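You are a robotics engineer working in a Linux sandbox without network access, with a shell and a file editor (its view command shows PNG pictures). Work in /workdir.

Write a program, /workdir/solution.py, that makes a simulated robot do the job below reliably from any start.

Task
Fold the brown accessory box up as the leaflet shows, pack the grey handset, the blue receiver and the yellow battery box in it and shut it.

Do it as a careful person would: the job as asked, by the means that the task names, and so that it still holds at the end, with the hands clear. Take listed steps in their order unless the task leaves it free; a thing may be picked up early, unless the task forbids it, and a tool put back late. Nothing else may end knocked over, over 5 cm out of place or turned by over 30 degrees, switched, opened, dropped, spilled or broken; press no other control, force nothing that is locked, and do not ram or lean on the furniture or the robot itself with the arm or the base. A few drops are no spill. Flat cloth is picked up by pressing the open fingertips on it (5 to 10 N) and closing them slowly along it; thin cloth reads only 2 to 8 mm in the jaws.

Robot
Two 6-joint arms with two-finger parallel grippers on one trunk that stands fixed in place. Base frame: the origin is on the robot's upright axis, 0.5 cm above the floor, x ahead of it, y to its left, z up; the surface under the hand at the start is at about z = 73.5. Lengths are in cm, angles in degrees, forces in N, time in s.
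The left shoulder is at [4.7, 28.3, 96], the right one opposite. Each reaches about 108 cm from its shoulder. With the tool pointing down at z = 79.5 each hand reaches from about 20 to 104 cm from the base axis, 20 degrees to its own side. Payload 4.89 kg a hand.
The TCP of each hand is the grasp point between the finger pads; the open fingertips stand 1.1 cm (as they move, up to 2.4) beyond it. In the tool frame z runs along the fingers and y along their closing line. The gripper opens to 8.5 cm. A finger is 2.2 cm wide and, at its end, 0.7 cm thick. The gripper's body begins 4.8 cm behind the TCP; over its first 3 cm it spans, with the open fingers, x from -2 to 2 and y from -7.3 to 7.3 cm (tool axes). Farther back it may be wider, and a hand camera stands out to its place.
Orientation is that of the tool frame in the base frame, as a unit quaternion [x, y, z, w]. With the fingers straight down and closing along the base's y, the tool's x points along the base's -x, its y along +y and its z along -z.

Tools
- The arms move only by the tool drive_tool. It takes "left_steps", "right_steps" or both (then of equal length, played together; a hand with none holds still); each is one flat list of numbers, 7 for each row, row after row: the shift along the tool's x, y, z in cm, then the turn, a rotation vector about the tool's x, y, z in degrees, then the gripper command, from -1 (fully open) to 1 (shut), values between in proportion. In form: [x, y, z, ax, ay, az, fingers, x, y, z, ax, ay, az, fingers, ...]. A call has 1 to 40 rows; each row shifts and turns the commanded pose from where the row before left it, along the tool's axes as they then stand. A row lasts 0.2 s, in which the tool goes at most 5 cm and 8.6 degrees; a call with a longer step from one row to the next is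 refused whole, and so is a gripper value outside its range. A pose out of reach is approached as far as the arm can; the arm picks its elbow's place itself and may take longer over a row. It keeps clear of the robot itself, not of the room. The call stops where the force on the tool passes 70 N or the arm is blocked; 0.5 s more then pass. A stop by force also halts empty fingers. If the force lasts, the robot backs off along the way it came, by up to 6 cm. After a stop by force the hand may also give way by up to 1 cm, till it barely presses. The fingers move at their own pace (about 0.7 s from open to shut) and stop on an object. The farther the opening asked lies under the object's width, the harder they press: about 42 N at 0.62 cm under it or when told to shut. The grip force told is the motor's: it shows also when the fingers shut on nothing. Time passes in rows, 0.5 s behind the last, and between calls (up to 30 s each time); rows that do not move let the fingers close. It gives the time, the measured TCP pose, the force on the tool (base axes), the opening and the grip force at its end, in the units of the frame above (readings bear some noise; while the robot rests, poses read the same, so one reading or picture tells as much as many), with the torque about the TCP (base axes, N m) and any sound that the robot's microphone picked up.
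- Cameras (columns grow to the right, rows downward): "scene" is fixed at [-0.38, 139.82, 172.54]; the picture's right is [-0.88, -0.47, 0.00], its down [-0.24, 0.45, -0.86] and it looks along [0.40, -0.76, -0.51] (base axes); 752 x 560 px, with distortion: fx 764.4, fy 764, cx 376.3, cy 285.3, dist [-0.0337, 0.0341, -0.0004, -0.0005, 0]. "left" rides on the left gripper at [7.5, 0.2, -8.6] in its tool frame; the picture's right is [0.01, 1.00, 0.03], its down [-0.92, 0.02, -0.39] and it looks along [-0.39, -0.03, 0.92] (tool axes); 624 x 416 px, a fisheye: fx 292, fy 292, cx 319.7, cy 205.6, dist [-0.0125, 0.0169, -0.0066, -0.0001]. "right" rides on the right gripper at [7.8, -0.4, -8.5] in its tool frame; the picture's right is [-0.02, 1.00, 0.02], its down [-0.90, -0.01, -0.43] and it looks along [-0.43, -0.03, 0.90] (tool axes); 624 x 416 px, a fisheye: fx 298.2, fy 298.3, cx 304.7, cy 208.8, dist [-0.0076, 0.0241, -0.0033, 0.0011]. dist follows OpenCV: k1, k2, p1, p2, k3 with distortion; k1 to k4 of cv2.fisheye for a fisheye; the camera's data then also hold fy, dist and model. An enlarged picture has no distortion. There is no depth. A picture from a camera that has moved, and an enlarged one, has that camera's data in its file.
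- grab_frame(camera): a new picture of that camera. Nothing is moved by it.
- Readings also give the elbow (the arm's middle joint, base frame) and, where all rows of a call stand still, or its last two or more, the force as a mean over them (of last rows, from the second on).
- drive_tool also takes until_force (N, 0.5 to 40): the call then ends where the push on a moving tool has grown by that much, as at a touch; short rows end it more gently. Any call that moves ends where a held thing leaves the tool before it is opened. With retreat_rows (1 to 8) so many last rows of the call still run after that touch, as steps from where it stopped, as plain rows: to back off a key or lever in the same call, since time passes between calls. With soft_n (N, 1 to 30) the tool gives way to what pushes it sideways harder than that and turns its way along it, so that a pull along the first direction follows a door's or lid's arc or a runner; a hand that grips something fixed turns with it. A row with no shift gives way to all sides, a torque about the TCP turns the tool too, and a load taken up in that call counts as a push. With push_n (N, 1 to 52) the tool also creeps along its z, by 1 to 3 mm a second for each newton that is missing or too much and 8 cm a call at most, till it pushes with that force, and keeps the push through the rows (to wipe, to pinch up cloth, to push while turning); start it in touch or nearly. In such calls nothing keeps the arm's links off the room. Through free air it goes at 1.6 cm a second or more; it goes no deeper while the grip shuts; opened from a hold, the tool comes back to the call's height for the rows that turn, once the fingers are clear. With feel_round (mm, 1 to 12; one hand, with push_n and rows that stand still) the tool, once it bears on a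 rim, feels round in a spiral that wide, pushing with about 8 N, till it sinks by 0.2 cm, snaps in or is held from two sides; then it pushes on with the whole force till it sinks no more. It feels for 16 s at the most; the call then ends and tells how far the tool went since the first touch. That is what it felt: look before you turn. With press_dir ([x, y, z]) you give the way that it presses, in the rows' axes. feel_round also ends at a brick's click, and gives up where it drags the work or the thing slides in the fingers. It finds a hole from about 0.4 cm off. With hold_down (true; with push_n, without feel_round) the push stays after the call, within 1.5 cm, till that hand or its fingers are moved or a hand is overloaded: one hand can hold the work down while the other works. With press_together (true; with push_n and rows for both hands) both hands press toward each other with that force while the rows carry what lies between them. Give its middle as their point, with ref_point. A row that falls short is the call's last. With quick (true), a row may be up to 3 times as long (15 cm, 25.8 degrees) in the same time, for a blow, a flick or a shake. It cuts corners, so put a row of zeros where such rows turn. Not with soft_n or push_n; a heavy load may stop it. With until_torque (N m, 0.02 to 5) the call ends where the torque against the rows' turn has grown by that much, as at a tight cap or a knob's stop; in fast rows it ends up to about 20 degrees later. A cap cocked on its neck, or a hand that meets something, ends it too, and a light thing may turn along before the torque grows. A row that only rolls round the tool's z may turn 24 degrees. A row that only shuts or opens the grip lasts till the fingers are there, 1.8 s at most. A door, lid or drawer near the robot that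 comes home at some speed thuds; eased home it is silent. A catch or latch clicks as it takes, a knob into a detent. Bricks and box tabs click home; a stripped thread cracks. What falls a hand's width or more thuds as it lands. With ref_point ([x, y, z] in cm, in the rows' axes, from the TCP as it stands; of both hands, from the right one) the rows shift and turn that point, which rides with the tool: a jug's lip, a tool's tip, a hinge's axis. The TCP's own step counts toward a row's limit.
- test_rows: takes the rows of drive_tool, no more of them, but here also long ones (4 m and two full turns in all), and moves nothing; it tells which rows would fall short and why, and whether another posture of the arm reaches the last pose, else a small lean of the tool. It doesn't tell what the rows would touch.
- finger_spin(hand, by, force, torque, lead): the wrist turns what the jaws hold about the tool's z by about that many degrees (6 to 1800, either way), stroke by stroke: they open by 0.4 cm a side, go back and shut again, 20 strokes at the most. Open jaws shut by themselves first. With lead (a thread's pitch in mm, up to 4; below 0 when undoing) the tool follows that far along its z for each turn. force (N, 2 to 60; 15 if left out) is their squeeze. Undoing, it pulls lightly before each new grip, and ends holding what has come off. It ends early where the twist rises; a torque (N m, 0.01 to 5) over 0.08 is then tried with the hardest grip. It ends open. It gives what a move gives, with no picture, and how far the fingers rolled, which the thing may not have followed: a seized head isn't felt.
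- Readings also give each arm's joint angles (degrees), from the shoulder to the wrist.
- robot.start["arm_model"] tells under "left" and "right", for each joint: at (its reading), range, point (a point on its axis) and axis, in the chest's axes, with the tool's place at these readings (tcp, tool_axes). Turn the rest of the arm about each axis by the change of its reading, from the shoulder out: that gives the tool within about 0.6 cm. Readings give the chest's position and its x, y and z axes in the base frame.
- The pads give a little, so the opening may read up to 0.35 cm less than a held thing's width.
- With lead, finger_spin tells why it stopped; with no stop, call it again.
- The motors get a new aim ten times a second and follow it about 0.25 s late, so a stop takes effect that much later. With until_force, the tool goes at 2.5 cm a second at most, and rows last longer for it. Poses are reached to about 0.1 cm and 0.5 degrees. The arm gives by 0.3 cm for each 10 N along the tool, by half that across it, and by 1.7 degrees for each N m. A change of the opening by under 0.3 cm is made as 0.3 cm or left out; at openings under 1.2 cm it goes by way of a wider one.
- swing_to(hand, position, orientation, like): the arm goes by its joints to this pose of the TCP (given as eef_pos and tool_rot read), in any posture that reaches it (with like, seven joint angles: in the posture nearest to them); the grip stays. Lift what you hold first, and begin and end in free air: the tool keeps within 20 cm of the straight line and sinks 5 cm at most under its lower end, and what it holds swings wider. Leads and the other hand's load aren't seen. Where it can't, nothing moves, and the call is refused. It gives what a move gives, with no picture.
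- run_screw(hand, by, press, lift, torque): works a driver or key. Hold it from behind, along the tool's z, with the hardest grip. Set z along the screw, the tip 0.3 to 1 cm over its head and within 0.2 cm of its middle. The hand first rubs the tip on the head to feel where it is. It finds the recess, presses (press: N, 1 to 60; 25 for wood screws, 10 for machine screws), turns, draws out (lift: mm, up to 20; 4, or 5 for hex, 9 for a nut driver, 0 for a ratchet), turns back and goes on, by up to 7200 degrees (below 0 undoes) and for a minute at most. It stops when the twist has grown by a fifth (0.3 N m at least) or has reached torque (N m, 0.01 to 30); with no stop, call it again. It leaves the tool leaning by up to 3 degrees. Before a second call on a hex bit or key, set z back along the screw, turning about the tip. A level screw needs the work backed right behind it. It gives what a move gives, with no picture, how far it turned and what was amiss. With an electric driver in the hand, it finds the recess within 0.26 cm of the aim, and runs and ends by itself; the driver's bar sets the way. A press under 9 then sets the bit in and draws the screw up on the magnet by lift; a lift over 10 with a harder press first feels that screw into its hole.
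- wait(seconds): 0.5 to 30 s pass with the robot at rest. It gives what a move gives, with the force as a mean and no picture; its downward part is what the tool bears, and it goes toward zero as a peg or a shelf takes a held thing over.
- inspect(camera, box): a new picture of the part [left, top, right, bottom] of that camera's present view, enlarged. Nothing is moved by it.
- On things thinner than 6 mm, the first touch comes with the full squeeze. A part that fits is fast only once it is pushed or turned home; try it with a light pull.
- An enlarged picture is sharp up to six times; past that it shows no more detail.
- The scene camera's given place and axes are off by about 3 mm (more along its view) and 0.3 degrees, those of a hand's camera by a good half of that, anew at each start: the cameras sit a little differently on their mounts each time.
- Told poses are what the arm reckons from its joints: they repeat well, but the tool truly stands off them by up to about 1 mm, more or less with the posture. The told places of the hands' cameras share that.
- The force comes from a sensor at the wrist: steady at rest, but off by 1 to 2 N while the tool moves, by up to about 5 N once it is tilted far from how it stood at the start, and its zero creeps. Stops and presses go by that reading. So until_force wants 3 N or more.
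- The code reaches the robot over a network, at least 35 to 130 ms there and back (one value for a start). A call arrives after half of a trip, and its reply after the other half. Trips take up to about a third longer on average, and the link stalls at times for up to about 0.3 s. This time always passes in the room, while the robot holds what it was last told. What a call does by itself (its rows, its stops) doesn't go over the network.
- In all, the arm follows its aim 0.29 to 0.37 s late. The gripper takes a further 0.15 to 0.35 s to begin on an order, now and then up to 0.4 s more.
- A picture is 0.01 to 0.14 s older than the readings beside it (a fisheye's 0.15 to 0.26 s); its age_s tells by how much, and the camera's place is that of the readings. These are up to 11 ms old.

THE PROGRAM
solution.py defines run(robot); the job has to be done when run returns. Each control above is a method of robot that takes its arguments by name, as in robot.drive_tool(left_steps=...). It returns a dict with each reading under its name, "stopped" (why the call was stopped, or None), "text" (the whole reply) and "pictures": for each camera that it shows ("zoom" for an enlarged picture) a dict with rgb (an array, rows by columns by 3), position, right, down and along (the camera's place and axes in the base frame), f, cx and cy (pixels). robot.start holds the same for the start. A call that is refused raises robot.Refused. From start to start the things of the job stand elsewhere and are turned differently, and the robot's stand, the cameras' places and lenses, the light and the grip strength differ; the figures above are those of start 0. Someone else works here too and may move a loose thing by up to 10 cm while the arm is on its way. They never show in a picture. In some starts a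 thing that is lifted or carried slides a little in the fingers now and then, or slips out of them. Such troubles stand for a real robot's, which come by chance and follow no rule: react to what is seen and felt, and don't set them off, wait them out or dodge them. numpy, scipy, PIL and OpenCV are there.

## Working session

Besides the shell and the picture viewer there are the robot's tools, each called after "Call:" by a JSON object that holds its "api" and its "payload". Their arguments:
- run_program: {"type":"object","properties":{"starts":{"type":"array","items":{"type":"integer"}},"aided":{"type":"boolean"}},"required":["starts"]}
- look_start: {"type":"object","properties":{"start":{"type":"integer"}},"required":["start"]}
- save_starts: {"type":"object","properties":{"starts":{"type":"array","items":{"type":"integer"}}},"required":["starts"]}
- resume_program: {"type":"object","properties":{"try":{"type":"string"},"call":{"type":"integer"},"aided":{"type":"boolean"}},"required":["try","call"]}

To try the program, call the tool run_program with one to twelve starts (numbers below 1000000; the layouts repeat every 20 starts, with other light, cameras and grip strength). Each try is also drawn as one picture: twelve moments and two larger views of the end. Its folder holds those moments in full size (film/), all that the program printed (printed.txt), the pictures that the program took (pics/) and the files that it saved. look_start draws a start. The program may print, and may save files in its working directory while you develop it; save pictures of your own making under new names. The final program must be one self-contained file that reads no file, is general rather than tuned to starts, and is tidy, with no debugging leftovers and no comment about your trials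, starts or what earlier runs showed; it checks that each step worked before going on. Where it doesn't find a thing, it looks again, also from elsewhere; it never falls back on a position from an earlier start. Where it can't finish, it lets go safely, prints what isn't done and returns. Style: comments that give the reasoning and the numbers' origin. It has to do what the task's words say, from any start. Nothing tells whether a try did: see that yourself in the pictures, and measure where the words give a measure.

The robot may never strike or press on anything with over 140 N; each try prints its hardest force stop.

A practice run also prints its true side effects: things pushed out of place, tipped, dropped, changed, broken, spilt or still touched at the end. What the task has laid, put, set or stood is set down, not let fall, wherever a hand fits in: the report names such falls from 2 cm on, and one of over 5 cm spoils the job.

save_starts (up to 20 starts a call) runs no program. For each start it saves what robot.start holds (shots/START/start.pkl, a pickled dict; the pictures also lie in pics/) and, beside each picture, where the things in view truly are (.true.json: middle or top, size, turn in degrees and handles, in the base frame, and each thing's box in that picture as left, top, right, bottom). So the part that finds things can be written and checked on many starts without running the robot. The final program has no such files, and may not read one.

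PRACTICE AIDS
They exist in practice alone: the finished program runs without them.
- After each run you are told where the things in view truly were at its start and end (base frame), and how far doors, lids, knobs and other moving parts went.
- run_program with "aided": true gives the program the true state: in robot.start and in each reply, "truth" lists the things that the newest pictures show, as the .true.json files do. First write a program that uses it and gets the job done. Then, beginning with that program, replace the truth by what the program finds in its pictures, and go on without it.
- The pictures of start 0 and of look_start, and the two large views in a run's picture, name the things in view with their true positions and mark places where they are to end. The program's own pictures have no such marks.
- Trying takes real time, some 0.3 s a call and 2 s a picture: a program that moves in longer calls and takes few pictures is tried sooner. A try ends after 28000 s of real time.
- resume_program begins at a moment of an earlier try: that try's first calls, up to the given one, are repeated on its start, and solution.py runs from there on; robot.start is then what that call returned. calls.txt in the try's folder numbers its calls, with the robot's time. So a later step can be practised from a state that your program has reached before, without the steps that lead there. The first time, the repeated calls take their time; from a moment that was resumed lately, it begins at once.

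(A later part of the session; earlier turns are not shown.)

```bash
cd /workdir && wc dev/core3.py && sed -n 1,400p dev/core3.py
```

```text
  670  4446 34972 dev/core3.py


# ---------------------------------------------------------------------------------------------
# Room to work. The blank is folded lying across in front of the robot, one hand at each end.
# Where fingertips are set on the table beside it, what it covers, and what the hands sweep low down:
LANDINGS = vec((-14.3, -3.6, 0), (-14.3, -1.4, 0), (-13, 20.4, 0), (-13, 22.6, 0), (0, -18.5, 0), (0, 32.5, 0))
HULL = both_halves((8.2, -17), (12.75, -12), (12.75, 11), (11.5, 25.5), (6.6, 31))[::3]
ROOM = both_halves((8, -24), (13.5, -12), (15.2, -4), (15.2, -1), (13.2, 11), (14, 20), (14, 23), (7, 33))[::3]


def near(frame, radius):
    return norm((GRID - frame.origin)[..., :2], axis=2) < radius


def lack(values, wanted):
    return max(wanted - np.min(values), 0)


def room_left(points, start, goal):
    """How far points lie outside all that is swept by sliding the blank to the goal and folding it."""
    areas = [(start.toward(goal, part), (14, 25.5)) for part in (0.2, 0.4, 0.6, 0.8)] + [(goal, (16.3, 27.5))]
    outside = [(abs(frame.local(points) - MIDDLE)[..., :2] - half).max(-1) for frame, half in areas]
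    rolling_hand = (abs(goal.local(points) - (-3, -20, 0))[..., :2] - (7, 6)).max(-1)
    return np.min(outside + [rolling_hand], 0)


def in_the_way(items, start, goal):
    return [name for name, frame in items.items() if room_left(item_shape(name, frame)[0][0], start, goal).min() < 0]


def working_place(table, items, box):
    """Where best to fold; the blank's own frame if that is about as good as any."""
    straight = 90 - 90 * box.mirror

    def awkwardness(frame):
        far_side = frame.pose((13.6, -2.5, 0), leaning(X, 4), Y, 0)
        cramped = (lack(table.margin(frame.world(LANDINGS)), 1.5) ** 2 + lack(table.clearance(frame.world(ROOM)), 2) ** 2
                   + overreach("right" if box.mirror > 0 else "left", far_side + 2 * X) ** 2)
        # Both arms are at ease with the floor 63 cm ahead and 4 cm toward the hand that rolls the front.
        return 2 * cramped + norm(vec(frame.origin[0] - 63, frame.origin[1] * box.mirror + 4, wrap(frame.yaw - straight)) / 5) ** 2

    def with_the_way(frame):
        swept = [table.clearance(box.toward(frame, part).world(HULL)) for part in (0.25, 0.5, 0.75)]
        return awkwardness(frame) + 3 * lack(swept, 1) + 1.5 * len(in_the_way(items, box, frame))

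    frames = [Frame(x, y * box.mirror, box.origin[2], straight + turn, box.mirror)
              for x in np.arange(56, 73, 0.7) for y in range(-16, 7, 2) for turn in range(-12, 13, 2)]
    best = min(sorted(frames, key=awkwardness)[:250], key=with_the_way)
    return box if with_the_way(box) < with_the_way(best) + 0.7 else best


def parking_place(table, items, name, start, goal):
    """The nearest spot where an item is out of the way and easy to take again."""
    item, radius = items[name], norm(ITEMS[name][:2]) / 2
    rooms = [room_left(GRID, start, goal) - 3, table.margins - 3, table.clearances - 8,
             82 - norm(abs(GRID) - SHOULDER["left"], axis=2)]
    rooms += [distance_to(footprint(item_shape(other, items[other]))) - 4.5 for other in items if other != name]
    cost = norm((GRID - item.origin)[..., :2], axis=2) + 30 * np.maximum(radius - np.min(rooms, 0), 0)
    return Frame(*GRID.reshape(-1, 3)[cost.argmin(), :2], item.origin[2], 0)


# How each item is taken and where it goes: the grip's span, the direction in its own frame that the
# fingers' sides face, and its spot in the box. Each is laid with the jaws closing along the box's y,
# which leaves 1.5 cm or more for each finger; the battery box is taken by its ends for that.
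PACKING = {"handset": (4.0, Y, (-1.2, 3.7)), "receiver": (4.2, Y, (-1.8, -2.6)), "battery box": (5.2, X, (5.4, -2.3))}
TIPS_UP = 0.45


def best_grip(table, name, item, hand):
    """Upright with the camera toward the robot if it can be; else turned round or leaning, to
    keep off the leaflet or to reach. A lean across the jaws tips the item, so it is the last resort."""
    span, along, _ = PACKING[name]

    def grip(way, pitch, roll):
        p = Z * (TIPS_UP + 1.1 * abs(sind(pitch)) + (span / 2 + 1.7) * abs(sind(roll)))
        return item.pose(p, rot(along, roll) @ leaning(way * along, pitch), way * along, span)

    def awkwardness(choice):
        pose = grip(*choice)
        bulk = vec((10, 2, -9), (10, -2, -9), (-5.5, 0, -10), (0, 7, -3), (0, -7, -3)) @ pose.R.T + pose.p
        return (abs(choice[1]) / 8 + abs(choice[2]) / 2.5 + pose.R[0, 0] + 50 * (pose.R[0, 0] > 0.6)
                + 5 * overreach(hand, pose) + 2 * lack(table.clearance(bulk), 2.5))

    choice = min(product((1, -1), (0, 10, -10, 20, -20), (0, 4, -4, 8, -8, 12, -12)), key=awkwardness)
    return grip(*choice), choice[1]


class Job:
    def __init__(self, robot):
        self.robot, self.arms = robot, Arms(robot)
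        self.tints, self.items, self.folds = {}, {}, {}
        self.box = self.place = self.table = None
        # The table's height as the task tells it, until it has been seen and felt.
        self.z = 73.5

    # ----- Moving about -----
    @property
    def front(self):
        """The hand at the front wall's end of the blank."""
        return "right" if self.box.mirror > 0 else "left"

    @property
    def back(self):
        return "left" if self.box.mirror > 0 else "right"

    def outward(self, hand):
        return Y if hand == self.back else -Y

    def upright(self, x, y, height, camera_side=-X):
        return Frame(x, y, self.z, 0).pose(Z * height, -Z, camera_side, 8.5)

    def raised(self, pose, height):
        return pose + Z * max(0, self.z + height - pose.tips[2])

    def hover(self, goals, height=7.0):
        """Up, and across to over the goals, at a height that clears the box's 4.4 cm walls."""
        ways = {}
        for hand, goal in goals.items():
            here, there = self.raised(self.arms.aim[hand], height), self.raised(goal, height)
            # The last joint can't go round, so the camera swings by way of the robot's side.
            swings = here.R[1, 0] * there.R[1, 0] < 0 and here.R[0, 0] + there.R[0, 0] > -0.3
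            between = Pose((here.p + there.p) / 2, tool_axes(-Z, -X), there.width) if swings else here
            ways[hand] = [here, between, there]
        self.arms.move(ways)
        self.arms.await_fingers(goals)

    def travel(self, goals, height=7.0, check=False):
        """Hover and come down to the goals; with check, only if the box is still seen in its place."""
        self.hover(goals, height)
        if check and not self.box_in_place(self.look()):
            raise Trouble("the box is no longer where it was")
        self.arms.move({hand: [goal + Z * min(1.5, (self.arms.aim[hand].p - goal.p)[2]), goal] for hand, goal in goals.items()})

    def stand_aside(self, *hands):
        self.hover({hand: self.upright(55, 36 * HANDS[hand], 20) for hand in hands}, 20)

    def let_go(self):
        """Loosen the fingers where they are, and lift them out."""
        arms = self.arms
        poses = {hand: arms.at(hand) for hand in HANDS}
        poses = {hand: pose.opened(min(pose.width + 0.8, 8.5)) + Z * 0.2 for hand, pose in poses.items()}
        arms.move({hand: [pose] for hand, pose in poses.items()})
        arms.await_fingers(HANDS)
        arms.move({hand: [self.raised(pose, 20)] for hand, pose in poses.items()}, step=2)

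    def carefully(self, step, *arguments):
        """Returns whether the step ran through; if not, the hands are lifted clear for a new look."""
        try:
            step(*arguments)
            return True
        except Trouble as trouble:
            print("Looking again:", trouble)
            log('  AGAIN', trouble)
            self.let_go()
            return False

    # ----- Looking -----
    def look(self, hands=HANDS):
        # The pictures are a quarter of a second old, so the arms must have been still that long.
        self.arms.wait(0.5)
        views = []
        for hand in hands:
            view = View(self.robot.grab_frame(camera=hand)["pictures"][hand], self.arms.at(hand))
            if hand not in self.tints:
                self.tints[hand] = view.table_tint(self.z)
            views.append(view.sort(self.tints[hand]))
        return views

    def look_around(self):
        """Ever more views of the table, from well above the 27 cm high leaflet."""
        views = []
        for x, y in ((56, 16), (72, 34), (82, 16), (62, 52)):
            self.hover({hand: self.upright(x, y * side, 37) for hand, side in HANDS.items()}, 30)
            views += self.look()
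            if len(views) > 2:
                yield views

    def spot_item(self, name, views, allowed):
        """Look for an item in the allowed cells; it is noted if it is there."""
        plan = plan_of(views, name, self.z + ITEMS[name][2] / 2)
        x, y, yaw, score = search(plan, lambda frame: item_shape(name, frame), range(0, 180, 10), allowed)
        found, match = fit(views, name, lambda p: item_shape(name, Frame(*p)), (x, y, self.z, yaw), (1, 1, 0.05, 8))
        log('  item', name, found, round(score, 2), round(match, 2))
        if score > 0.55 and match > 0.25:
            self.items[name] = Frame(*found[:2], self.z, found[3])
            return True
        return False

    def survey(self):
        for views in self.look_around():
            x, y, yaw, score = search(plan_of(views, "card", self.z), lambda frame: box_shape(frame, {}), range(0, 360, 4))
            found, match = fit(views, "card", lambda p: box_shape(Frame(*p), {}), (x, y, self.z, yaw), (1, 1, 1, 3))
            log('  blank', found, round(score, 2), round(match, 2))
            if score < 0.5 or match < 0.5:
                continue
            self.box, self.z = blank_frame(*found), found[2]
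            on_table = table_margin(views, self.z) > 0
            if all([self.spot_item(name, views, on_table) for name in ITEMS]):
                loose = box_shape(self.box, {}) + [item_shape(name, self.items[name])[0] for name in ITEMS]
                self.table = Table(views, self.z, loose)
                return
        raise Trouble("the blank and the three items were not all found")

    def find_item(self, name):
        on_table = self.table.margins > 0
        if not any(self.spot_item(name, views, on_table) for views in self.look_around()):
            raise Trouble(f"the {name} is nowhere to be seen on the table")

    def fit_box(self, views, start):
        """The match, frame and folds of the best fit from a start (x, y, yaw). A raised lid swings
        far for a few degrees, so its creases are fitted too."""
        free = ("back", "lid", "flap") if self.folds.get("back") else ()

        def state(p):
            return blank_frame(p[0], p[1], self.z, p[2]), {**self.folds, **dict(zip(free, p[3:]))}

        found, match = fit(views, "card", lambda p: box_shape(*state(p)),
                           [*start] + [self.folds[name] for name in free], [1, 1, 3] + [8] * len(free))
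        return match, *state(found)

    def places_to_try(self, views):
        x, y, yaw = *self.box.origin[:2], self.box.yaw
        yield x, y, yaw
        yield search(plan_of(views, "card", self.z), lambda frame: box_shape(frame, self.folds), yaw + np.arange(-45, 46, 3))[:3]
        for dx, dy in sorted(product(range(-10, 11, 2), repeat=2), key=norm)[1:90]:
            yield x + dx, y + dy, yaw

    def look_at_box(self):
        """From over the blank's two ends. Once the lid is up the back hand looks from low behind
        instead, which shows the lid's height."""
        x, y, _ = self.box.world(MIDDLE)
        poses = {hand: self.upright(min(x, 68), y + 14 * side, 20, side * Y) for hand, side in HANDS.items()}
        if not self.folds.get("back"):
            self.hover(poses, 20)
        else:
            poses[self.back] = self.box.pose((0, 29, 10), leaning(Y, 40), Y, 8.5)
            self.travel(poses, 22)
        return self.look()

    def locate_box(self, *creases):
        """Measure where the box is, and how far these creases are bent. Returns the views."""
        for views in chain([self.look_at_box()], self.look_around()):
            best = (0,)
            for count, start in enumerate(self.places_to_try(views)):
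                best = max(best, self.fit_box(views, start), key=lambda found: found[0])
                if best[0] > (0.65 if count else 0.9):
                    break
            if best[0] > 0.35:
                for name in creases:
                    self.folds[name] = measure_fold(views, best[1], self.folds, name)
                match, self.box, self.folds = self.fit_box(views, (*best[1].origin[:2], best[1].yaw))
                log('  box match', round(best[0], 2), count, round(match, 2), [round(self.folds[name]) for name in creases])
                if match > 0.5:
                    return views
        raise Trouble("the box is not to be made out")

    def box_in_place(self, views):
        match, box, _ = self.fit_box(views, (*self.box.origin[:2], self.box.yaw))
        log('  confirm', box.origin - self.box.origin, round(box.yaw - self.box.yaw, 2), round(match, 2))
        return match > 0.4 and norm(box.origin - self.box.origin) < 0.7

    def feel_table(self):
        """The cameras give the table's height to 0.3 cm, which is all of the card's thickness."""
        hand = self.front
        touch = Frame(*self.box.origin, 0).pose(Z * CARD, -Z, HANDS[hand] * Y, 0)
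        self.travel({hand: touch + Z * 1.2}, check=True)
        self.arms.press({hand: touch + Z * 0.2}, 5)
        self.z = self.box.origin[2] = self.arms.at(hand).tips[2] - CARD
        for item in self.items.values():
            item.origin[2] = self.z

    # ----- Carrying the items -----
    def way_out(self, hand, pose):
        """The nearest pose toward the shoulder where the hand can turn clear of the leaflet."""
        toward = unit((SHOULDER[hand] - pose.p) * vec(1, 1, 0))
        poses = [pose + toward * length for length in range(0, 28, 3)]
        return next((pose for pose in poses if self.table.clearance(pose.p)[0] > 14), poses[-1])

    def holds(self, hand, span):
        return self.arms.now[hand + "_grasp_force"] > 5 and abs(self.arms.at(hand).width - span) < 0.4

    def pick(self, name, hand):
        """Returns by how much the hand leans toward its camera, holding the item level."""
        arms, item, span = self.arms, self.items[name], PACKING[name][0]
        over = self.raised(best_grip(self.table, name, item, hand)[0].opened(8.5), 8)
        self.hover({hand: self.way_out(hand, over)})
        arms.go(hand, over)
        if not self.spot_item(name, self.look([hand]), near(item, 3)):
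            raise Trouble(f"the {name} is no longer where it was")
        grip, pitch = best_grip(self.table, name, self.items[name], hand)
        ready = grip.opened(span + 2)
        if norm(spin(over.R, grip.R)) > 30:
            arms.go(hand, self.way_out(hand, over))
            self.hover({hand: self.way_out(hand, ready)})
        self.hover({hand: ready}, 3.5)
        if arms.go(hand, ready, until_force=8):
            raise Trouble(f"the fingers met something on the way round the {name}")
        # 0.3 cm under its width is the jaws' lightest grip, 20 N.
        arms.go(hand, grip.opened(span - 0.3), grip.opened(span - 0.3))
        arms.await_fingers([hand])
        if not self.holds(hand, span):
            raise Trouble(f"the fingers did not get hold of the {name}")
        return pitch

    def carry(self, name, hand, *way):
        self.arms.go(hand, *way, step=3.5)
        if not self.holds(hand, PACKING[name][0]):
            raise Trouble(f"the {name} slipped out of the fingers")

    def lower(self, hand, goal):
        """Lower what the hand holds till it bears. Returns whether that was at the goal's height,
        give or take a slide in the fingers, rather than on top of something."""
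        if not self.arms.go(hand, goal + Z * 0.6, until_force=6):
            self.arms.go(hand, goal + Z * -0.6, step=0.15, until_force=4)
        log('  set down', self.arms.at(hand).p - goal.p, self.arms.force(hand))
        return self.arms.at(hand).p[2] < goal.p[2] + 1.3

    def move_item(self, name, place, into_box=False):
        """Take an item to a frame's origin, no higher than it must: 0.6 cm over the other items
        or the walls. If the place is not free after all, the item is put back."""
        arms, (span, along, _) = self.arms, PACKING[name]
        hand = "left" if self.items[name].origin[1] + place.origin[1] / 2 > 0 else "right"
        self.stand_aside(*HANDS)
        pitch = self.pick(name, hand)
        source, tips = arms.aim[hand], TIPS_UP + 1.1 * abs(sind(pitch))
        goal = place.pose(Z * tips, leaning(-X, pitch), -X, span).opened(source.width)
        lifted, over = (self.raised(pose, tips + (4.95 if into_box else 3.1)) for pose in (source, goal))
        self.carry(name, hand, lifted)
        self.carry(name, hand, self.way_out(hand, lifted), over)
        placed = (not into_box or self.box_in_place(self.look([hand]))) and self.lower(hand, goal)
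        if placed:
            self.items[name] = Frame(*place.origin, place.yaw + 90 * along[1])
        else:
            self.carry(name, hand, over, self.way_out(hand, lifted), lifted)
            self.lower(hand, source)
        free = arms.at(hand).opened(span + 0.6)
        arms.go(hand, free)
        arms.await_fingers([hand])
        arms.go(hand, self.raised(free, 6), self.raised(free, 12).opened(8.5), step=2.5)
        if not (placed and self.spot_item(name, self.look([hand]), near(place, 2))):
            raise Trouble(f"the {name} did not get to its place")

    def bring(self, name, place_now, into_box=False):
        for _ in range(5):
            if self.carefully(self.move_item, name, place_now(), into_box):
                return
            self.locate_box()
            self.find_item(name)
        raise Trouble(f"the {name} could not be moved")

    # ----- Making room -----
    def slide(self, goal):
        """Slide the blank under the fingertips of both hands, one on its floor and one on its lid."""
        arms, box = self.arms, self.box

        def merit(points):
            there = np.vstack([frame.world(points) for frame in (box, goal)])
            apart = abs(there[0, 1] - there[1, 1])
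            return (min(apart, 24) - 5 * lack(self.table.margin(there), 4) - 2 * lack(self.table.clearance(there), 9)
                    - 0.1 * abs(np.array(points)[:, 0]).sum())

        points = max(product([(x, -2, CARD) for x in (-5, 0, 5)], list(product((-5, 0, 5), (16, 20, 23), [CARD]))), key=merit)

        def fingers(frame):
            return {hand: frame.pose(p, -Z, -X, 0) for hand, p in zip((self.front, self.back), points)}

        self.travel({hand: pose + Z for hand, pose in fingers(box).items()}, check=True)
        arms.press(fingers(box), 8)
        way = [fingers(box.toward(goal, part)) for part in (0.25, 0.5, 0.75, 1.08)]
        arms.move({hand: [poses[hand] + arms.give(hand, -8 * Z) for poses in way] for hand in HANDS}, step=1.2, turn=4)
        self.box = goal

    def make_room(self):
        """The fingertips creep on the card as it slides, so this takes a few rounds."""
        for _ in range(7):
            goal = working_place(self.table, self.items, self.box)
            settled = goal is self.box
            log('  goal', goal.origin, goal.yaw, in_the_way(self.items, self.box, goal))
            for name in in_the_way(self.items, self.box, goal):
                self.bring(name, lambda: parking_place(self.table, self.items, name, self.box, goal))
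            if settled:
                self.place = goal
                return
            self.carefully(self.slide, goal)
            self.locate_box()
        raise Trouble("the blank could not be slid to where there is room to fold it")

    # ----- Folding -----
    def hold_pose(self, hand, p):
        """The shut fingers on a point, leaning 30 degrees out of the other hand's way."""
        out = self.outward(hand)
        return self.box.pose(p + Z * 0.5, leaning(out, 30), out, 0)

    def hold(self, holder, y, force, hand, start):
        """One hand comes to hold the blank down at that y, the other to where its work starts."""
        touch = self.hold_pose(holder, vec(0, y, CARD))
        self.travel({holder: touch + Z * 0.8, hand: start}, check=True)
        self.arms.press({holder: touch}, force)

    def peel_pose(self, hand, p, out, width=8.5):
```

```bash
cd /workdir && sed -n 400,700p dev/core3.py
```

```text
    def peel_pose(self, hand, p, out, width=8.5):
        """The open hand with one pad's lower edge at p, facing against out. It leans 4 degrees so
        that the card's edge rides up the pad rather than under it."""
        side = self.outward(hand) if out[0] else -X
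        return self.box.pose(p, leaning(out, 4), side, width, finger=out)

    def peel_start(self, hand, hinge, out, length):
        return self.peel_pose(hand, hinge + out * (length + 0.8) + Z * 0.8, out)

    def peel(self, hand, hinge, out, length, angle=75, push=18):
        """Raise a flat panel by its cut edge. No finger fits under it, but a pad that presses on the
        edge with 18 N has friction enough for the crease, which resists with about 13 N cm."""
        arms, box = self.arms, self.box
        inward, edge = box.axes @ -out, hinge * vec(1, 1, 0) + out * length
        beside, against = self.peel_pose(hand, edge + out * 0.8, out), self.peel_pose(hand, edge, out)
        arms.press({hand: beside}, 2.5)
        down = arms.aim[hand].p - beside.p
        arms.go(hand, against + down + arms.give(hand, inward * push * 0.6), step=0.6)
        for _ in range(3):
            missing = 0.9 * push + arms.force(hand) @ inward
            if abs(missing) < 0.3 * push:
                break
            arms.go(hand, arms.aim[hand] + arms.give(hand, inward * missing))
        # Where the edge was felt corrects where it was seen.
        slip = inward * ((arms.at(hand).p - against.p) @ inward)
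        way = []
        for a in np.r_[0, 3, np.linspace(8, angle, 7)]:
            radial, tangent = out * cosd(a) + Z * sind(a), Z * cosd(a) - out * sind(a)
            load = box.axes @ (tangent * 13 / length - radial * push)
            way.append(self.peel_pose(hand, hinge + radial * length - tangent * 0.1, out) + slip + arms.give(hand, load))
        arms.go(hand, *way, step=1.5)
        log('   down', down, 'slip', slip, 'F', arms.force(hand))

    def crease(self, hand, hinge, out, length, angle, force, seconds):
        """Get the pad behind a peeled panel and bend it over to that angle. The card springs back
        to half of it, or to 0.6 of it after being held there for 5 s."""
        arms = self.arms
        width = 8.5 if out[0] else 3.5

        def pad(p):
            return self.peel_pose(hand, hinge + p, out, width)

        arms.go(hand, self.peel_pose(hand, hinge + out + Z * (length + 1.2), out),
                pad(out * (length + 1) + Z * (length + 0.5)), pad(out * (length + 0.8) + Z * 0.3), step=2.5)
        way = [pad(out * (length * cosd(a) + 0.1) + Z * max(0.3, length * sind(a) - 1.3)) for a in (25, 45, 65, 85)]
        for a in np.linspace(100, angle, 4):
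            radial, tangent = out * cosd(a) + Z * sind(a), Z * cosd(a) - out * sind(a)
            way.append(pad(radial * (length - 1.1) - tangent * CARD / 2)
                       + arms.give(hand, self.box.axes @ tangent * (force if a == angle else 4)))
        arms.go(hand, *way)
        if seconds:
            arms.wait(seconds)
        arms.go(hand, way[-2], way[-4], way[2], way[2] + Z * 3)

    def fold_sides(self, names):
        for name in names:
            out = PANELS[name][1]
            panel = self.front, out * SIDE_X + vec(0, -2.5, CARD / 2), out, WALL
            if name == names[0]:
                # The blank must not slide under the peel's push, so it is held with twice that.
                self.hold(self.back, 3.5, 36, self.front, self.peel_start(*panel))
            else:
                self.travel({self.front: self.peel_start(*panel)})
            self.peel(*panel)
            self.crease(*panel, 160, 14, 5)
            # Pressed down that far, a side splays its two ears.
            self.folds.update({ear: -35 for ear in PANELS if PANELS[ear][0] == name})

    def fold_ears(self, names):
        """Shut fingers sweep each ear round its upright crease to 150 degrees, 3 cm out from it."""
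        holding = None
        for name in names:
            side, end = PANELS[PANELS[name][0]][1], PANELS[name][1]
            hand, holder = (self.back, self.front) if end[1] > 0 else (self.front, self.back)
            hinge, way = side * (SIDE_X + CARD / 2) + end * EAR_Y + Z, []
            for a in np.linspace(-55, 150, 11):
                along, behind = end * cosd(a) - side * sind(a), end * sind(a) + side * cosd(a)
                # How far the pair of fingers, pads or backs, stands out toward the ear.
                half = max(abs(behind) @ (0.7, 1.1, 0), abs(behind) @ (1.3, 0.7, 0))
                way.append(self.box.pose(hinge + along * 3.0 + behind * (half + CARD / 2), -Z, end, 0))
            if holder != holding:
                self.hold(holder, -3.5 * end[1], 15, hand, way[0])
                holding = holder
            else:
                self.travel({hand: way[0]})
            self.arms.go(hand, *way)
            self.arms.wait(4)
            self.arms.go(hand, *way[-2:-7:-1], way[-6] + Z * 5)

    def roll_front(self, names):
        """Stand the front wall up, roll its inner half over the ears and press the tabs home."""
        arms, hand, clicks = self.arms, self.front, self.arms.clicks
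        hinge = vec(0, -LID_Y - TOP, CARD / 2)
        panel = hand, hinge, -Y, INNER

        def lead(y, z, lean, width=4.4):
            return self.box.pose((-4.5, y, z), leaning(-Y, lean), -X, width, finger=Y)

        self.hold(self.back, 2.5, 30, hand, self.peel_start(*panel))
        self.peel(*panel, angle=82)
        # Shut, leaning fingers get under the raised end and scoop the whole strip upright.
        arms.go(hand, self.peel_pose(hand, hinge - Y + Z * (INNER + 1.5), -Y),
                self.peel_pose(hand, hinge - Y * 10 + Z * (INNER + 1.5), -Y), lead(-18.5, 6, 45, 0))
        arms.await_fingers([hand])
        arms.go(hand, lead(-18, 1.3, 45, 0))
        arms.go(hand, *[lead(-END_Y - 6.6 * cosd(a), CARD / 2 + 6.6 * sind(a), 45 + a / 10, 0 if a < 50 else 4.4)
                        for a in (10, 25, 40, 55, 70, 85)])
        arms.await_fingers([hand])
        # One finger leads the inner half over and down while the other comes to back the outer half,
        # till the jaws pinch the double wall upright to its 0.95 cm.
        for stage in ((-7.0, 6.7, 55), (-5.9, 6.3, 54), (-5.2, 5.4, 42), (-4.8, 4.3, 34), (-5.0, 3.0, 19, 3.6),
                      (-5.9, 2.2, 9, 2.5), (-6.8, 1.9, 0, 1.55), (-7.4, 1.5, 0, 0.9)):
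            arms.go(hand, lead(*stage))
            arms.await_fingers([hand])
        top = self.hold_pose(self.back, vec(6, -7.7, 4.0))
        self.travel({self.back: top + Z * 1.5})
        arms.tare(self.back)
        for force in (10, 20, 30, 40, 48):
            arms.go(self.back, top + arms.give(self.back, -force * Z), step=0.6)
            if force >= 30 and arms.clicks >= clicks + 2:
                break
        arms.go(self.back, top + Z * 3)
        arms.go(hand, arms.aim[hand].opened(3), arms.aim[hand].opened(3) + Z * 5)

    def fold_lid_edges(self, names):
        """The wings have to stand square to pass the sides. The flap is bent only till it rests at
        50 degrees: it then bears on the front wall from inside, and that holds the lid shut."""
        for name in names:
            out = PANELS[name][1]
            hinge = vec(0, FLAP_Y, CARD / 2) if name == "flap" else out * WING_X + vec(0, 21.5, CARD / 2)
            panel = self.back, hinge, out, WING
            if name == names[0]:
                self.hold(self.front, 14, 38, self.back, self.peel_start(*panel))
            else:
                self.travel({self.back: self.peel_start(*panel)})
            self.peel(*panel)
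            self.crease(*panel, *((100, 5, 0) if name == "flap" else (165, 5, 5)))

    # ----- Shutting -----
    def raise_lid(self):
        """Lift the lid by its near wing, then push it over from behind so that the creases take a set.
        The tray would tip up with it, so the other hand bears on the far wall."""
        arms, box, hand = self.arms, self.box, self.back
        foot = vec(0, END_Y, CARD / 2)

        def on_wing(angle, width):
            back, lid = rot(X, angle), rot(X, angle * 1.25)
            p = foot + back @ Y * WALL + lid @ vec(-WING_X, 9.5, 1.3)
            return box.pose(p, lid @ leaning(Y, 45), lid @ -Y, width)

        def behind(hinge, r, a, lean):
            """The shut fingers' leading edge on the lid's outer face, r from the hinge."""
            p = hinge + rot(X, a) @ vec(0, r, -CARD / 2)
            edge = 1.1 * vec(0, cosd(lean), -sind(lean)) * np.clip((180 - a - lean) / 20, -1, 1)
            return box.pose(p + edge, leaning(Y, lean), -Y, 0)

        rim = self.hold_pose(self.front, vec(SIDE_X, -2, WALL + CARD / 2))
        self.travel({hand: on_wing(0, 3), self.front: rim + Z}, check=True)
        arms.press({self.front: rim}, 12)
        arms.go(hand, on_wing(0, 0))
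        arms.go(hand, *[on_wing(a, 0) for a in np.linspace(0, 60, 11)])
        arms.go(hand, *[on_wing(a, 0) for a in np.linspace(54, 30, 5)])
        arms.go(hand, on_wing(30, 3))
        arms.await_fingers([hand])
        arms.go(hand, on_wing(30, 3) + Z * 10)
        self.travel({hand: behind(foot, 23, 13, 55)}, 12)
        arms.go(hand, behind(foot, 17.5, 15, 55))
        arms.go(hand, *[behind(foot, 17.5, a, 55) for a in (35, 50, 65, 80, 95)],
                *[behind(foot + Z * WALL, 13, a, 50) for a in (110, 125)], step=2.5)
        arms.wait(4)
        arms.go(hand, *[behind(foot, 17, a, 55) for a in (100, 85, 70, 50)], behind(foot, 24, 45, 55))

    def tuck(self):
        """One open hand takes the lid down with one finger and keeps the back wall upright with the
        other; the second hand pushes the flap in behind the front wall. The lid's angle counts from
        lying open (0) to shut (180)."""
        arms, box, hand = self.arms, self.box, self.back
        hinge = vec(0, END_Y, CARD / 2 + WALL)

        def on_lid(a, r):
            return hinge + rot(X, a) @ vec(0, r, -CARD / 2)

        def upper(p, lean):
            return box.pose(p, leaning(Y, lean), -X, 8.5, finger=-Y)

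        def clamp(a):
            low = vec(0, END_Y + CARD / 2 + 0.1, 3.5)
            p = min((on_lid(a, r) for r in np.arange(6, 9, 0.02)), key=lambda p: abs(norm(p - low) - 8.5))
            return upper(p, np.degrees(np.arcsin((p[2] - low[2]) / 8.5)))

        def facing(p):
            return box.pose(p - 1.1 * vec(0, cosd(40), sind(40)), leaning(-Y, 40), -Y, 0)

        def on_flap(a, flap, r=2.05):
            # Under the push the lid and the arms give way by 0.45 cm.
            return facing(hinge + rot(X, a) @ Y * LID + rot(X, a + flap) @ vec(0, r, -CARD / 2) + 0.45 * Y)

        # The front hand first stands before the box, which would else slide off from the lid's push.
        stop, away = facing(vec(0, -END_Y - CARD / 2, 3.6)), box.axes @ -Y
        self.hover({self.front: stop + away, hand: upper((0, 26, 18), 52)})
        if not self.box_in_place(self.look([self.front])):
            raise Trouble("the box is no longer where it was")
        arms.move({self.front: [stop + away, stop], hand: [upper((0, 21, 13), 52), upper((0, 16, 10), 52)]})
        arms.go(hand, upper((0, 9, 11.3), 52), upper(on_lid(115, 7.8), 52))
        for a in (135, 150, 160):
            if arms.go(hand, clamp(a), until_force=12):
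                raise Trouble("a wing caught on a side wall")
        arms.go(self.front, stop + away * 3, stop + away * 3 + Z * 5)
        for flap in (50, 70, 88, 103):
            arms.go(self.front, on_flap(162, flap))
        for a, flap in ((163, 103), (166, 102), (169, 101)):
            arms.move({hand: [clamp(a)], self.front: [on_flap(a, flap, 1.9 - (a - 163) / 12)]})
        arms.go(hand, clamp(172))
        arms.go(self.front, arms.aim[self.front] + away * 4)
        for a in (176, 179):
            arms.go(hand, clamp(a))
        arms.wait(5)
        arms.go(hand, clamp(178) + -away, clamp(178) + (Z * 8 - away), step=1)

    # ----- The job -----
    def get_ready(self):
        self.survey()
        for _ in range(3):
            self.locate_box()
            if self.carefully(self.feel_table):
                return self.make_room()
        raise Trouble("the table's height could not be felt")

    def fold(self, step, wanted, slack):
        """Do a folding step, and again for the creases that are then seen to be short of their angle."""
        left = list(wanted)
        for _ in range(4):
            if norm(self.box.origin - self.place.origin) > 2.5:
                self.make_room()
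            if self.carefully(step, left):
                self.folds.update(wanted)
            self.folds = {**dict.fromkeys(wanted, 0), **self.folds}
            self.locate_box(*wanted)
            left = [name for name in wanted if self.folds[name] < wanted[name] - slack]
            if not left:
                return
        raise Trouble("these would not stay folded: " + ", ".join(left))

    def pack(self, name):
        self.bring(name, lambda: Frame(*self.box.world((*PACKING[name][2], CARD)), wrap(self.box.yaw, 180)), True)

    def shut(self):
        self.locate_box()
        for _ in range(6):
            if self.folds.get("back", 0) + self.folds.get("lid", 0) < 40:
                if self.carefully(self.raise_lid):
                    self.folds.update(back=45, lid=15)
            elif self.carefully(self.tuck):
                self.folds.update(back=87, lid=92, flap=88)
            self.folds = {"back": 0, "lid": 0, **self.folds}
            self.locate_box("back", "lid")
            if self.folds["back"] + self.folds["lid"] > 176:
                return
        raise Trouble("the lid would not stay shut")

    def steps(self):
        """In the leaflet's order."""
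        ears = [f"{side} {end} ear" for end in ("front", "back") for side in ("far", "near")]
        return [("making room", self.get_ready),
                ("the sides", self.fold, self.fold_sides, {"near side": 90, "far side": 90}, 12),
                ("the ears", self.fold, self.fold_ears, dict.fromkeys(ears, 85), 30),
                ("the front wall", self.fold, self.roll_front, {"front": 90, "top": 90, "inner": 90}, 12),
                ("the lid's wings", self.fold, self.fold_lid_edges, {"far wing": 90, "near wing": 90}, 7),
                ("the lid's flap", self.fold, self.fold_lid_edges, {"flap": 45}, 22),
                *[("packing the " + name, self.pack, name) for name in ITEMS],
                ("shutting the box", self.shut)]
```

```bash
cd /workdir && cat dev/aid.py dev/m3.py dev/mk.sh dev/sum.sh dev/off.py dev/t5.py dev/t6.py
```

```text
# ======================= dev aids =======================
import json
from PIL import Image
np.set_printoptions(precision=2,suppress=True,linewidth=200)
def log(*a):
    with open('log.txt','a') as f: print(*a,file=f)
SHORT={'left side':'LS','right side':'RS','left front ear':'LF','right front ear':'RF','left back ear':'LB','right back ear':'RB','front wall':'FW','wall top':'WT','inner wall':'IW','back wall':'BW','lid':'LID','left lid wing':'LW','right lid wing':'RW','lid flap':'FL'}
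class Spy:
    """logs every call with the truth's changes"""
    def __init__(s,robot):
        s.r=robot; s.start=robot.start; s.Refused=robot.Refused; s.T={}; s.n=0; s.shown={}; s.note('start',{},robot.start)
    def note(s,name,kw,r):
        import traceback
        for t in r.get('truth') or []: s.T[t['name'].replace('brown accessory box','').strip() or 'box']=t
        with open('truth.jsonl','a') as f: f.write(json.dumps(dict(n=s.n,name=name,r={k:v for k,v in r.items() if k not in('pictures','arm_model')}),default=str)+'\n')
        cur={v:f"{v}{s.T[k]['now']+0.01:.0f}" for k,v in SHORT.items() if k in s.T}
        if 'box' in s.T: b=s.T['box']; cur['box']=f"box{b['centre']} y{b['yaw']:.0f} t{b['tilt']}"
        ch=' '.join(v for k,v in cur.items() if s.shown.get(k,k+'0')!=v and v!=k+'-0'); s.shown=cur
        who=[f.name for f in traceback.extract_stack() if f.name not in('note','call','go','move','wait','<lambda>')][-1]
        hs=[h for h in HANDS if h+'_steps' in kw] if name!='wait' else HANDS
        extra=r['text'].split('chest axes')[-1].split('\n',1)[1:] if 'chest axes' in r['text'] else []
        if name in('grab_frame','inspect') and not ch: return
        log(s.n,who if name=='drive_tool' else name,f"{r.get('t',0):.0f}s",*[f"{h[0]}F{r[h+'_force']} w{r[h+'_gripper_width']}".replace(', ',' ') for h in hs],ch,*[e[:250] for e in extra])
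    def __getattr__(s,name):
        def call(**kw):
            r=getattr(s.r,name)(**kw); s.n+=1; s.note(name,kw,r); return r
        return call
    def frame(s):
        b=s.T['box']; yaw=b['yaw']
        P=[(s.T[k]['pivot'][:2],v) for k,v in {'left side':(-8.65,0),'right side':(8.65,0),'front wall':(0,-8.15),'back wall':(0,8.15)}.items() if k in s.T]
        return Frame(b['centre'][0],b['centre'][1],(b['foot_top_z'][0]+b['centre'][2]-.15)/2,yaw,1 if abs(yaw)<90 else -1)
    def snap(s,name,P=None,rad=16,cam='scene'):
        c=s.grab_frame(camera=cam)['pictures'][cam]
        P=s.frame().world((0,0,2) if P is None else P); q=P-c['position']; d=q@c['along']
        u=c['f']*np.array([q@c['right'],q@c['down']])/d+[c['cx'],c['cy']]; d=rad*c['f']/d; H,W=c['rgb'].shape[:2]
        r=s.inspect(camera=cam,box=[int(max(0,u[0]-d*1.3)),int(max(0,u[1]-d)),int(min(W,u[0]+d*1.3)),int(min(H,u[1]+d))])
        Image.fromarray(r['pictures']['zoom']['rgb']).save(f'z_{s.n:03d}_{name}.png')
def dev(robot,f):
    spy=Spy(robot); job=Job(spy); job.box=spy.frame()
    for h in HANDS:
        if norm(job.arms.force(h))>8: job.arms.aim[h]+=job.arms.give(h,-job.arms.force(h))
    try: f(spy,job,job.arms)
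    except Trouble as e: log('TROUBLE',e); spy.snap('trouble')
import pickle,traceback
FULL={'handset':'grey handset','receiver':'blue receiver','battery box':'yellow battery box'}
class DevJob(Job):
    def __init__(s,robot):
        s.spy=Spy(robot); s.looks=[]; super().__init__(s.spy)
    def look(s,hands=HANDS):
        V=super().look(hands); who=[f.name for f in traceback.extract_stack() if f.name not in('look','travel','hold','<lambda>')][-1]
        s.looks.append(dict(n=s.spy.n,who=who,hands=list(hands),now={k:v for k,v in s.arms.now.items() if k not in('pictures','truth')},T=dict(s.spy.T),folds=dict(s.folds),z=s.z,tints=dict(s.tints),
            box=s.box and (*s.box.origin,s.box.yaw),items={k:(*f.origin,f.yaw) for k,f in s.items.items()}))
        pickle.dump(s.looks,open('looks.pkl','wb')); return V
    def err(s,tag):
        if 'box' in s.spy.T:
            t=s.spy.frame(); log(f'== {s.spy.n} {s.arms.now["t"]:.0f}s',tag,'at',t.origin[:2],t.yaw,'err',s.box.origin-t.origin,round(wrap(s.box.yaw-t.yaw),1),' '.join(f"{v}{s.spy.T[k]['now']:.0f}" for k,v in SHORT.items() if k in s.spy.T and abs(s.spy.T[k]['now'])>1))
        else: log(f'== {s.spy.n} {s.arms.now["t"]:.0f}s',tag,s.box.origin,round(s.box.yaw,1))
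    def locate_box(s,*a,**k):
        r=super().locate_box(*a,**k); s.err('located'); return r
def run(robot):
    job=DevJob(robot)
    try:
        for what,f,*a in job.steps(): log('--',what); f(*a)
        job.stand_aside(*HANDS); job.arms.wait(10); job.spy.snap('end'); job.err('END')
    except Exception as e:
        log('TROUBLE',job.spy.n,e,'' if isinstance(e,Trouble) else traceback.format_exc()); job.spy.snap('trouble')
cd /workdir; cat dev/core?.py dev/aid.py $1 > solution.py; python3 -m py_compile solution.py; date
cd /workdir; date; for d in $(ls -d runs/*|tail -${1:-1}); do echo "#### $d"; grep -v '^[0-9]' $d/log.txt | grep -E "${2:-.}" | cut -c1-230; done
# offline harness
import sys,pickle,time,glob,json,os; sys.path.insert(0,'/workdir/dev')
for f in sorted(glob.glob('/workdir/dev/core?.py')): exec(compile(open(f).read(),f,'exec'))
from PIL import Image
from lay import truth
np.set_printoptions(precision=2,suppress=True,linewidth=200)
FULL={'handset':'grey handset','receiver':'blue receiver','battery box':'yellow battery box'}
def pose_of(d,h): return Pose(d[h+'_eef_pos'],Rotation.from_quat(d[h+'_tool_rot']).as_matrix(),min(8.5,d[h+'_gripper_width']))
def start_views(s):
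    d=pickle.load(open(f'/workdir/shots/{s}/start.pkl','rb')); V=[View(d['pictures'][h],pose_of(d,h)) for h in HANDS]
    return [v.sort(v.table_tint(74)) for v in V]
def draw(v,shapes,col=(255,0,0),sc=1,im=None):
    im=cv2.resize(v.picture['rgb'],None,fx=sc,fy=sc,interpolation=cv2.INTER_CUBIC) if im is None else im
    for sh in shapes:
        for f in faces(sh,(.5,)): cv2.polylines(im,[np.rint(((v.pixels(f)+.5)*sc-.5)*16).astype(np.int32)],True,col,1,cv2.LINE_AA,4)
    return im
def classes(v):
    C={'table':(0,110,0),'card':(170,100,40),'handset':(200,200,200),'receiver':(0,0,255),'battery box':(255,255,0)}
    return np.clip(sum(np.nan_to_num(v.share[k])[...,None]*np.array(c) for k,c in C.items()),0,255).astype(np.uint8)
def show(ims,cols,sc=1):
    ims=list(ims)+[np.zeros_like(ims[0])]*(-len(ims)%cols)
    im=np.vstack([np.hstack(ims[i:i+cols]) for i in range(0,len(ims),cols)])
    Image.fromarray(cv2.resize(im,None,fx=sc,fy=sc,interpolation=cv2.INTER_AREA)).save('/tmp/a.png')
from rect import load
def looks(run):
    d=glob.glob(f'/workdir/runs/{run}')[0]; L=pickle.load(open(d+'/looks.pkl','rb'))
    P=[p[:-4] for p in sorted(glob.glob(d+'/pics/*.png')) if p.endswith(('left.png','right.png')) and not os.path.basename(p).startswith('000')]
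    for l in L: l['pics']=[P.pop(0) for h in l['hands']]
    return L
def views_of(l): return [View(load(p),pose_of(l['now'],h)).sort(l['tints'][h]) for p,h in zip(l['pics'],l['hands'])]
def true_box(l):
    T=l['T']; b=T['box']; f=blank_frame(*b['centre'][:2],(b['foot_top_z'][0]+b['centre'][2]-.15)/2,b['yaw']); N={'left':'near','right':'far'} if f.mirror>0 else {'left':'far','right':'near'}
    folds={}
    for k,t in T.items():
        if 'now' in t:
            n={'front wall':'front','wall top':'top','inner wall':'inner','back wall':'back','lid flap':'flap'}.get(k,k).replace('lid wing','wing')
            folds[' '.join(N.get(w,w) for w in n.split())]=t['now']
    return f,folds
def log(*a): print(*a)
from off import *
L=looks(sys.argv[1]); print([(i,l['who'][:6]) for i,l in enumerate(L)])
ims=[]
for i in map(int,sys.argv[2:]):
    for v,h in zip(views_of(L[i]),L[i]['hands']): ims+=[v.picture['rgb'],draw(v,[box_shape(*true_box(L[i]))] if 'box' in L[i]['T'] else [],im=classes(v))]
show(ims,4,.66)
from off import *
L=looks(sys.argv[1]); ims=[]
for i,l in enumerate(L):
    if l['who']=='locate_box' and i>8:
        V=views_of(l); f,F=true_box(l); t0=time.time()
        p,m=fit(V,'card',lambda p:box_shape(blank_frame(p[0],p[1],l['z'],p[2]),l['folds']),(*f.origin[:2],f.yaw),(1,1,3)); g=blank_frame(p[0],p[1],l['z'],p[2])
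        print(i,round(m,2),*[f"{''.join(w[0] for w in n.split()) if ' ' in n else n}{F.get(n,0):.0f}/{measure_fold(V,g,{**l['folds'],n:l['folds'].get(n,47 if n=='flap' else 90)},n)}" for n in PANELS if n not in('top','inner')],round(time.time()-t0,1))
for i in(4,20,24,12,6,25):
    v=views_of(L[i])[0]; im=v.picture['rgb'].copy(); im[v.hidden^ndimage.binary_erosion(v.hidden)]=(255,0,0); ims.append(im)
show(ims,3,.8)
```

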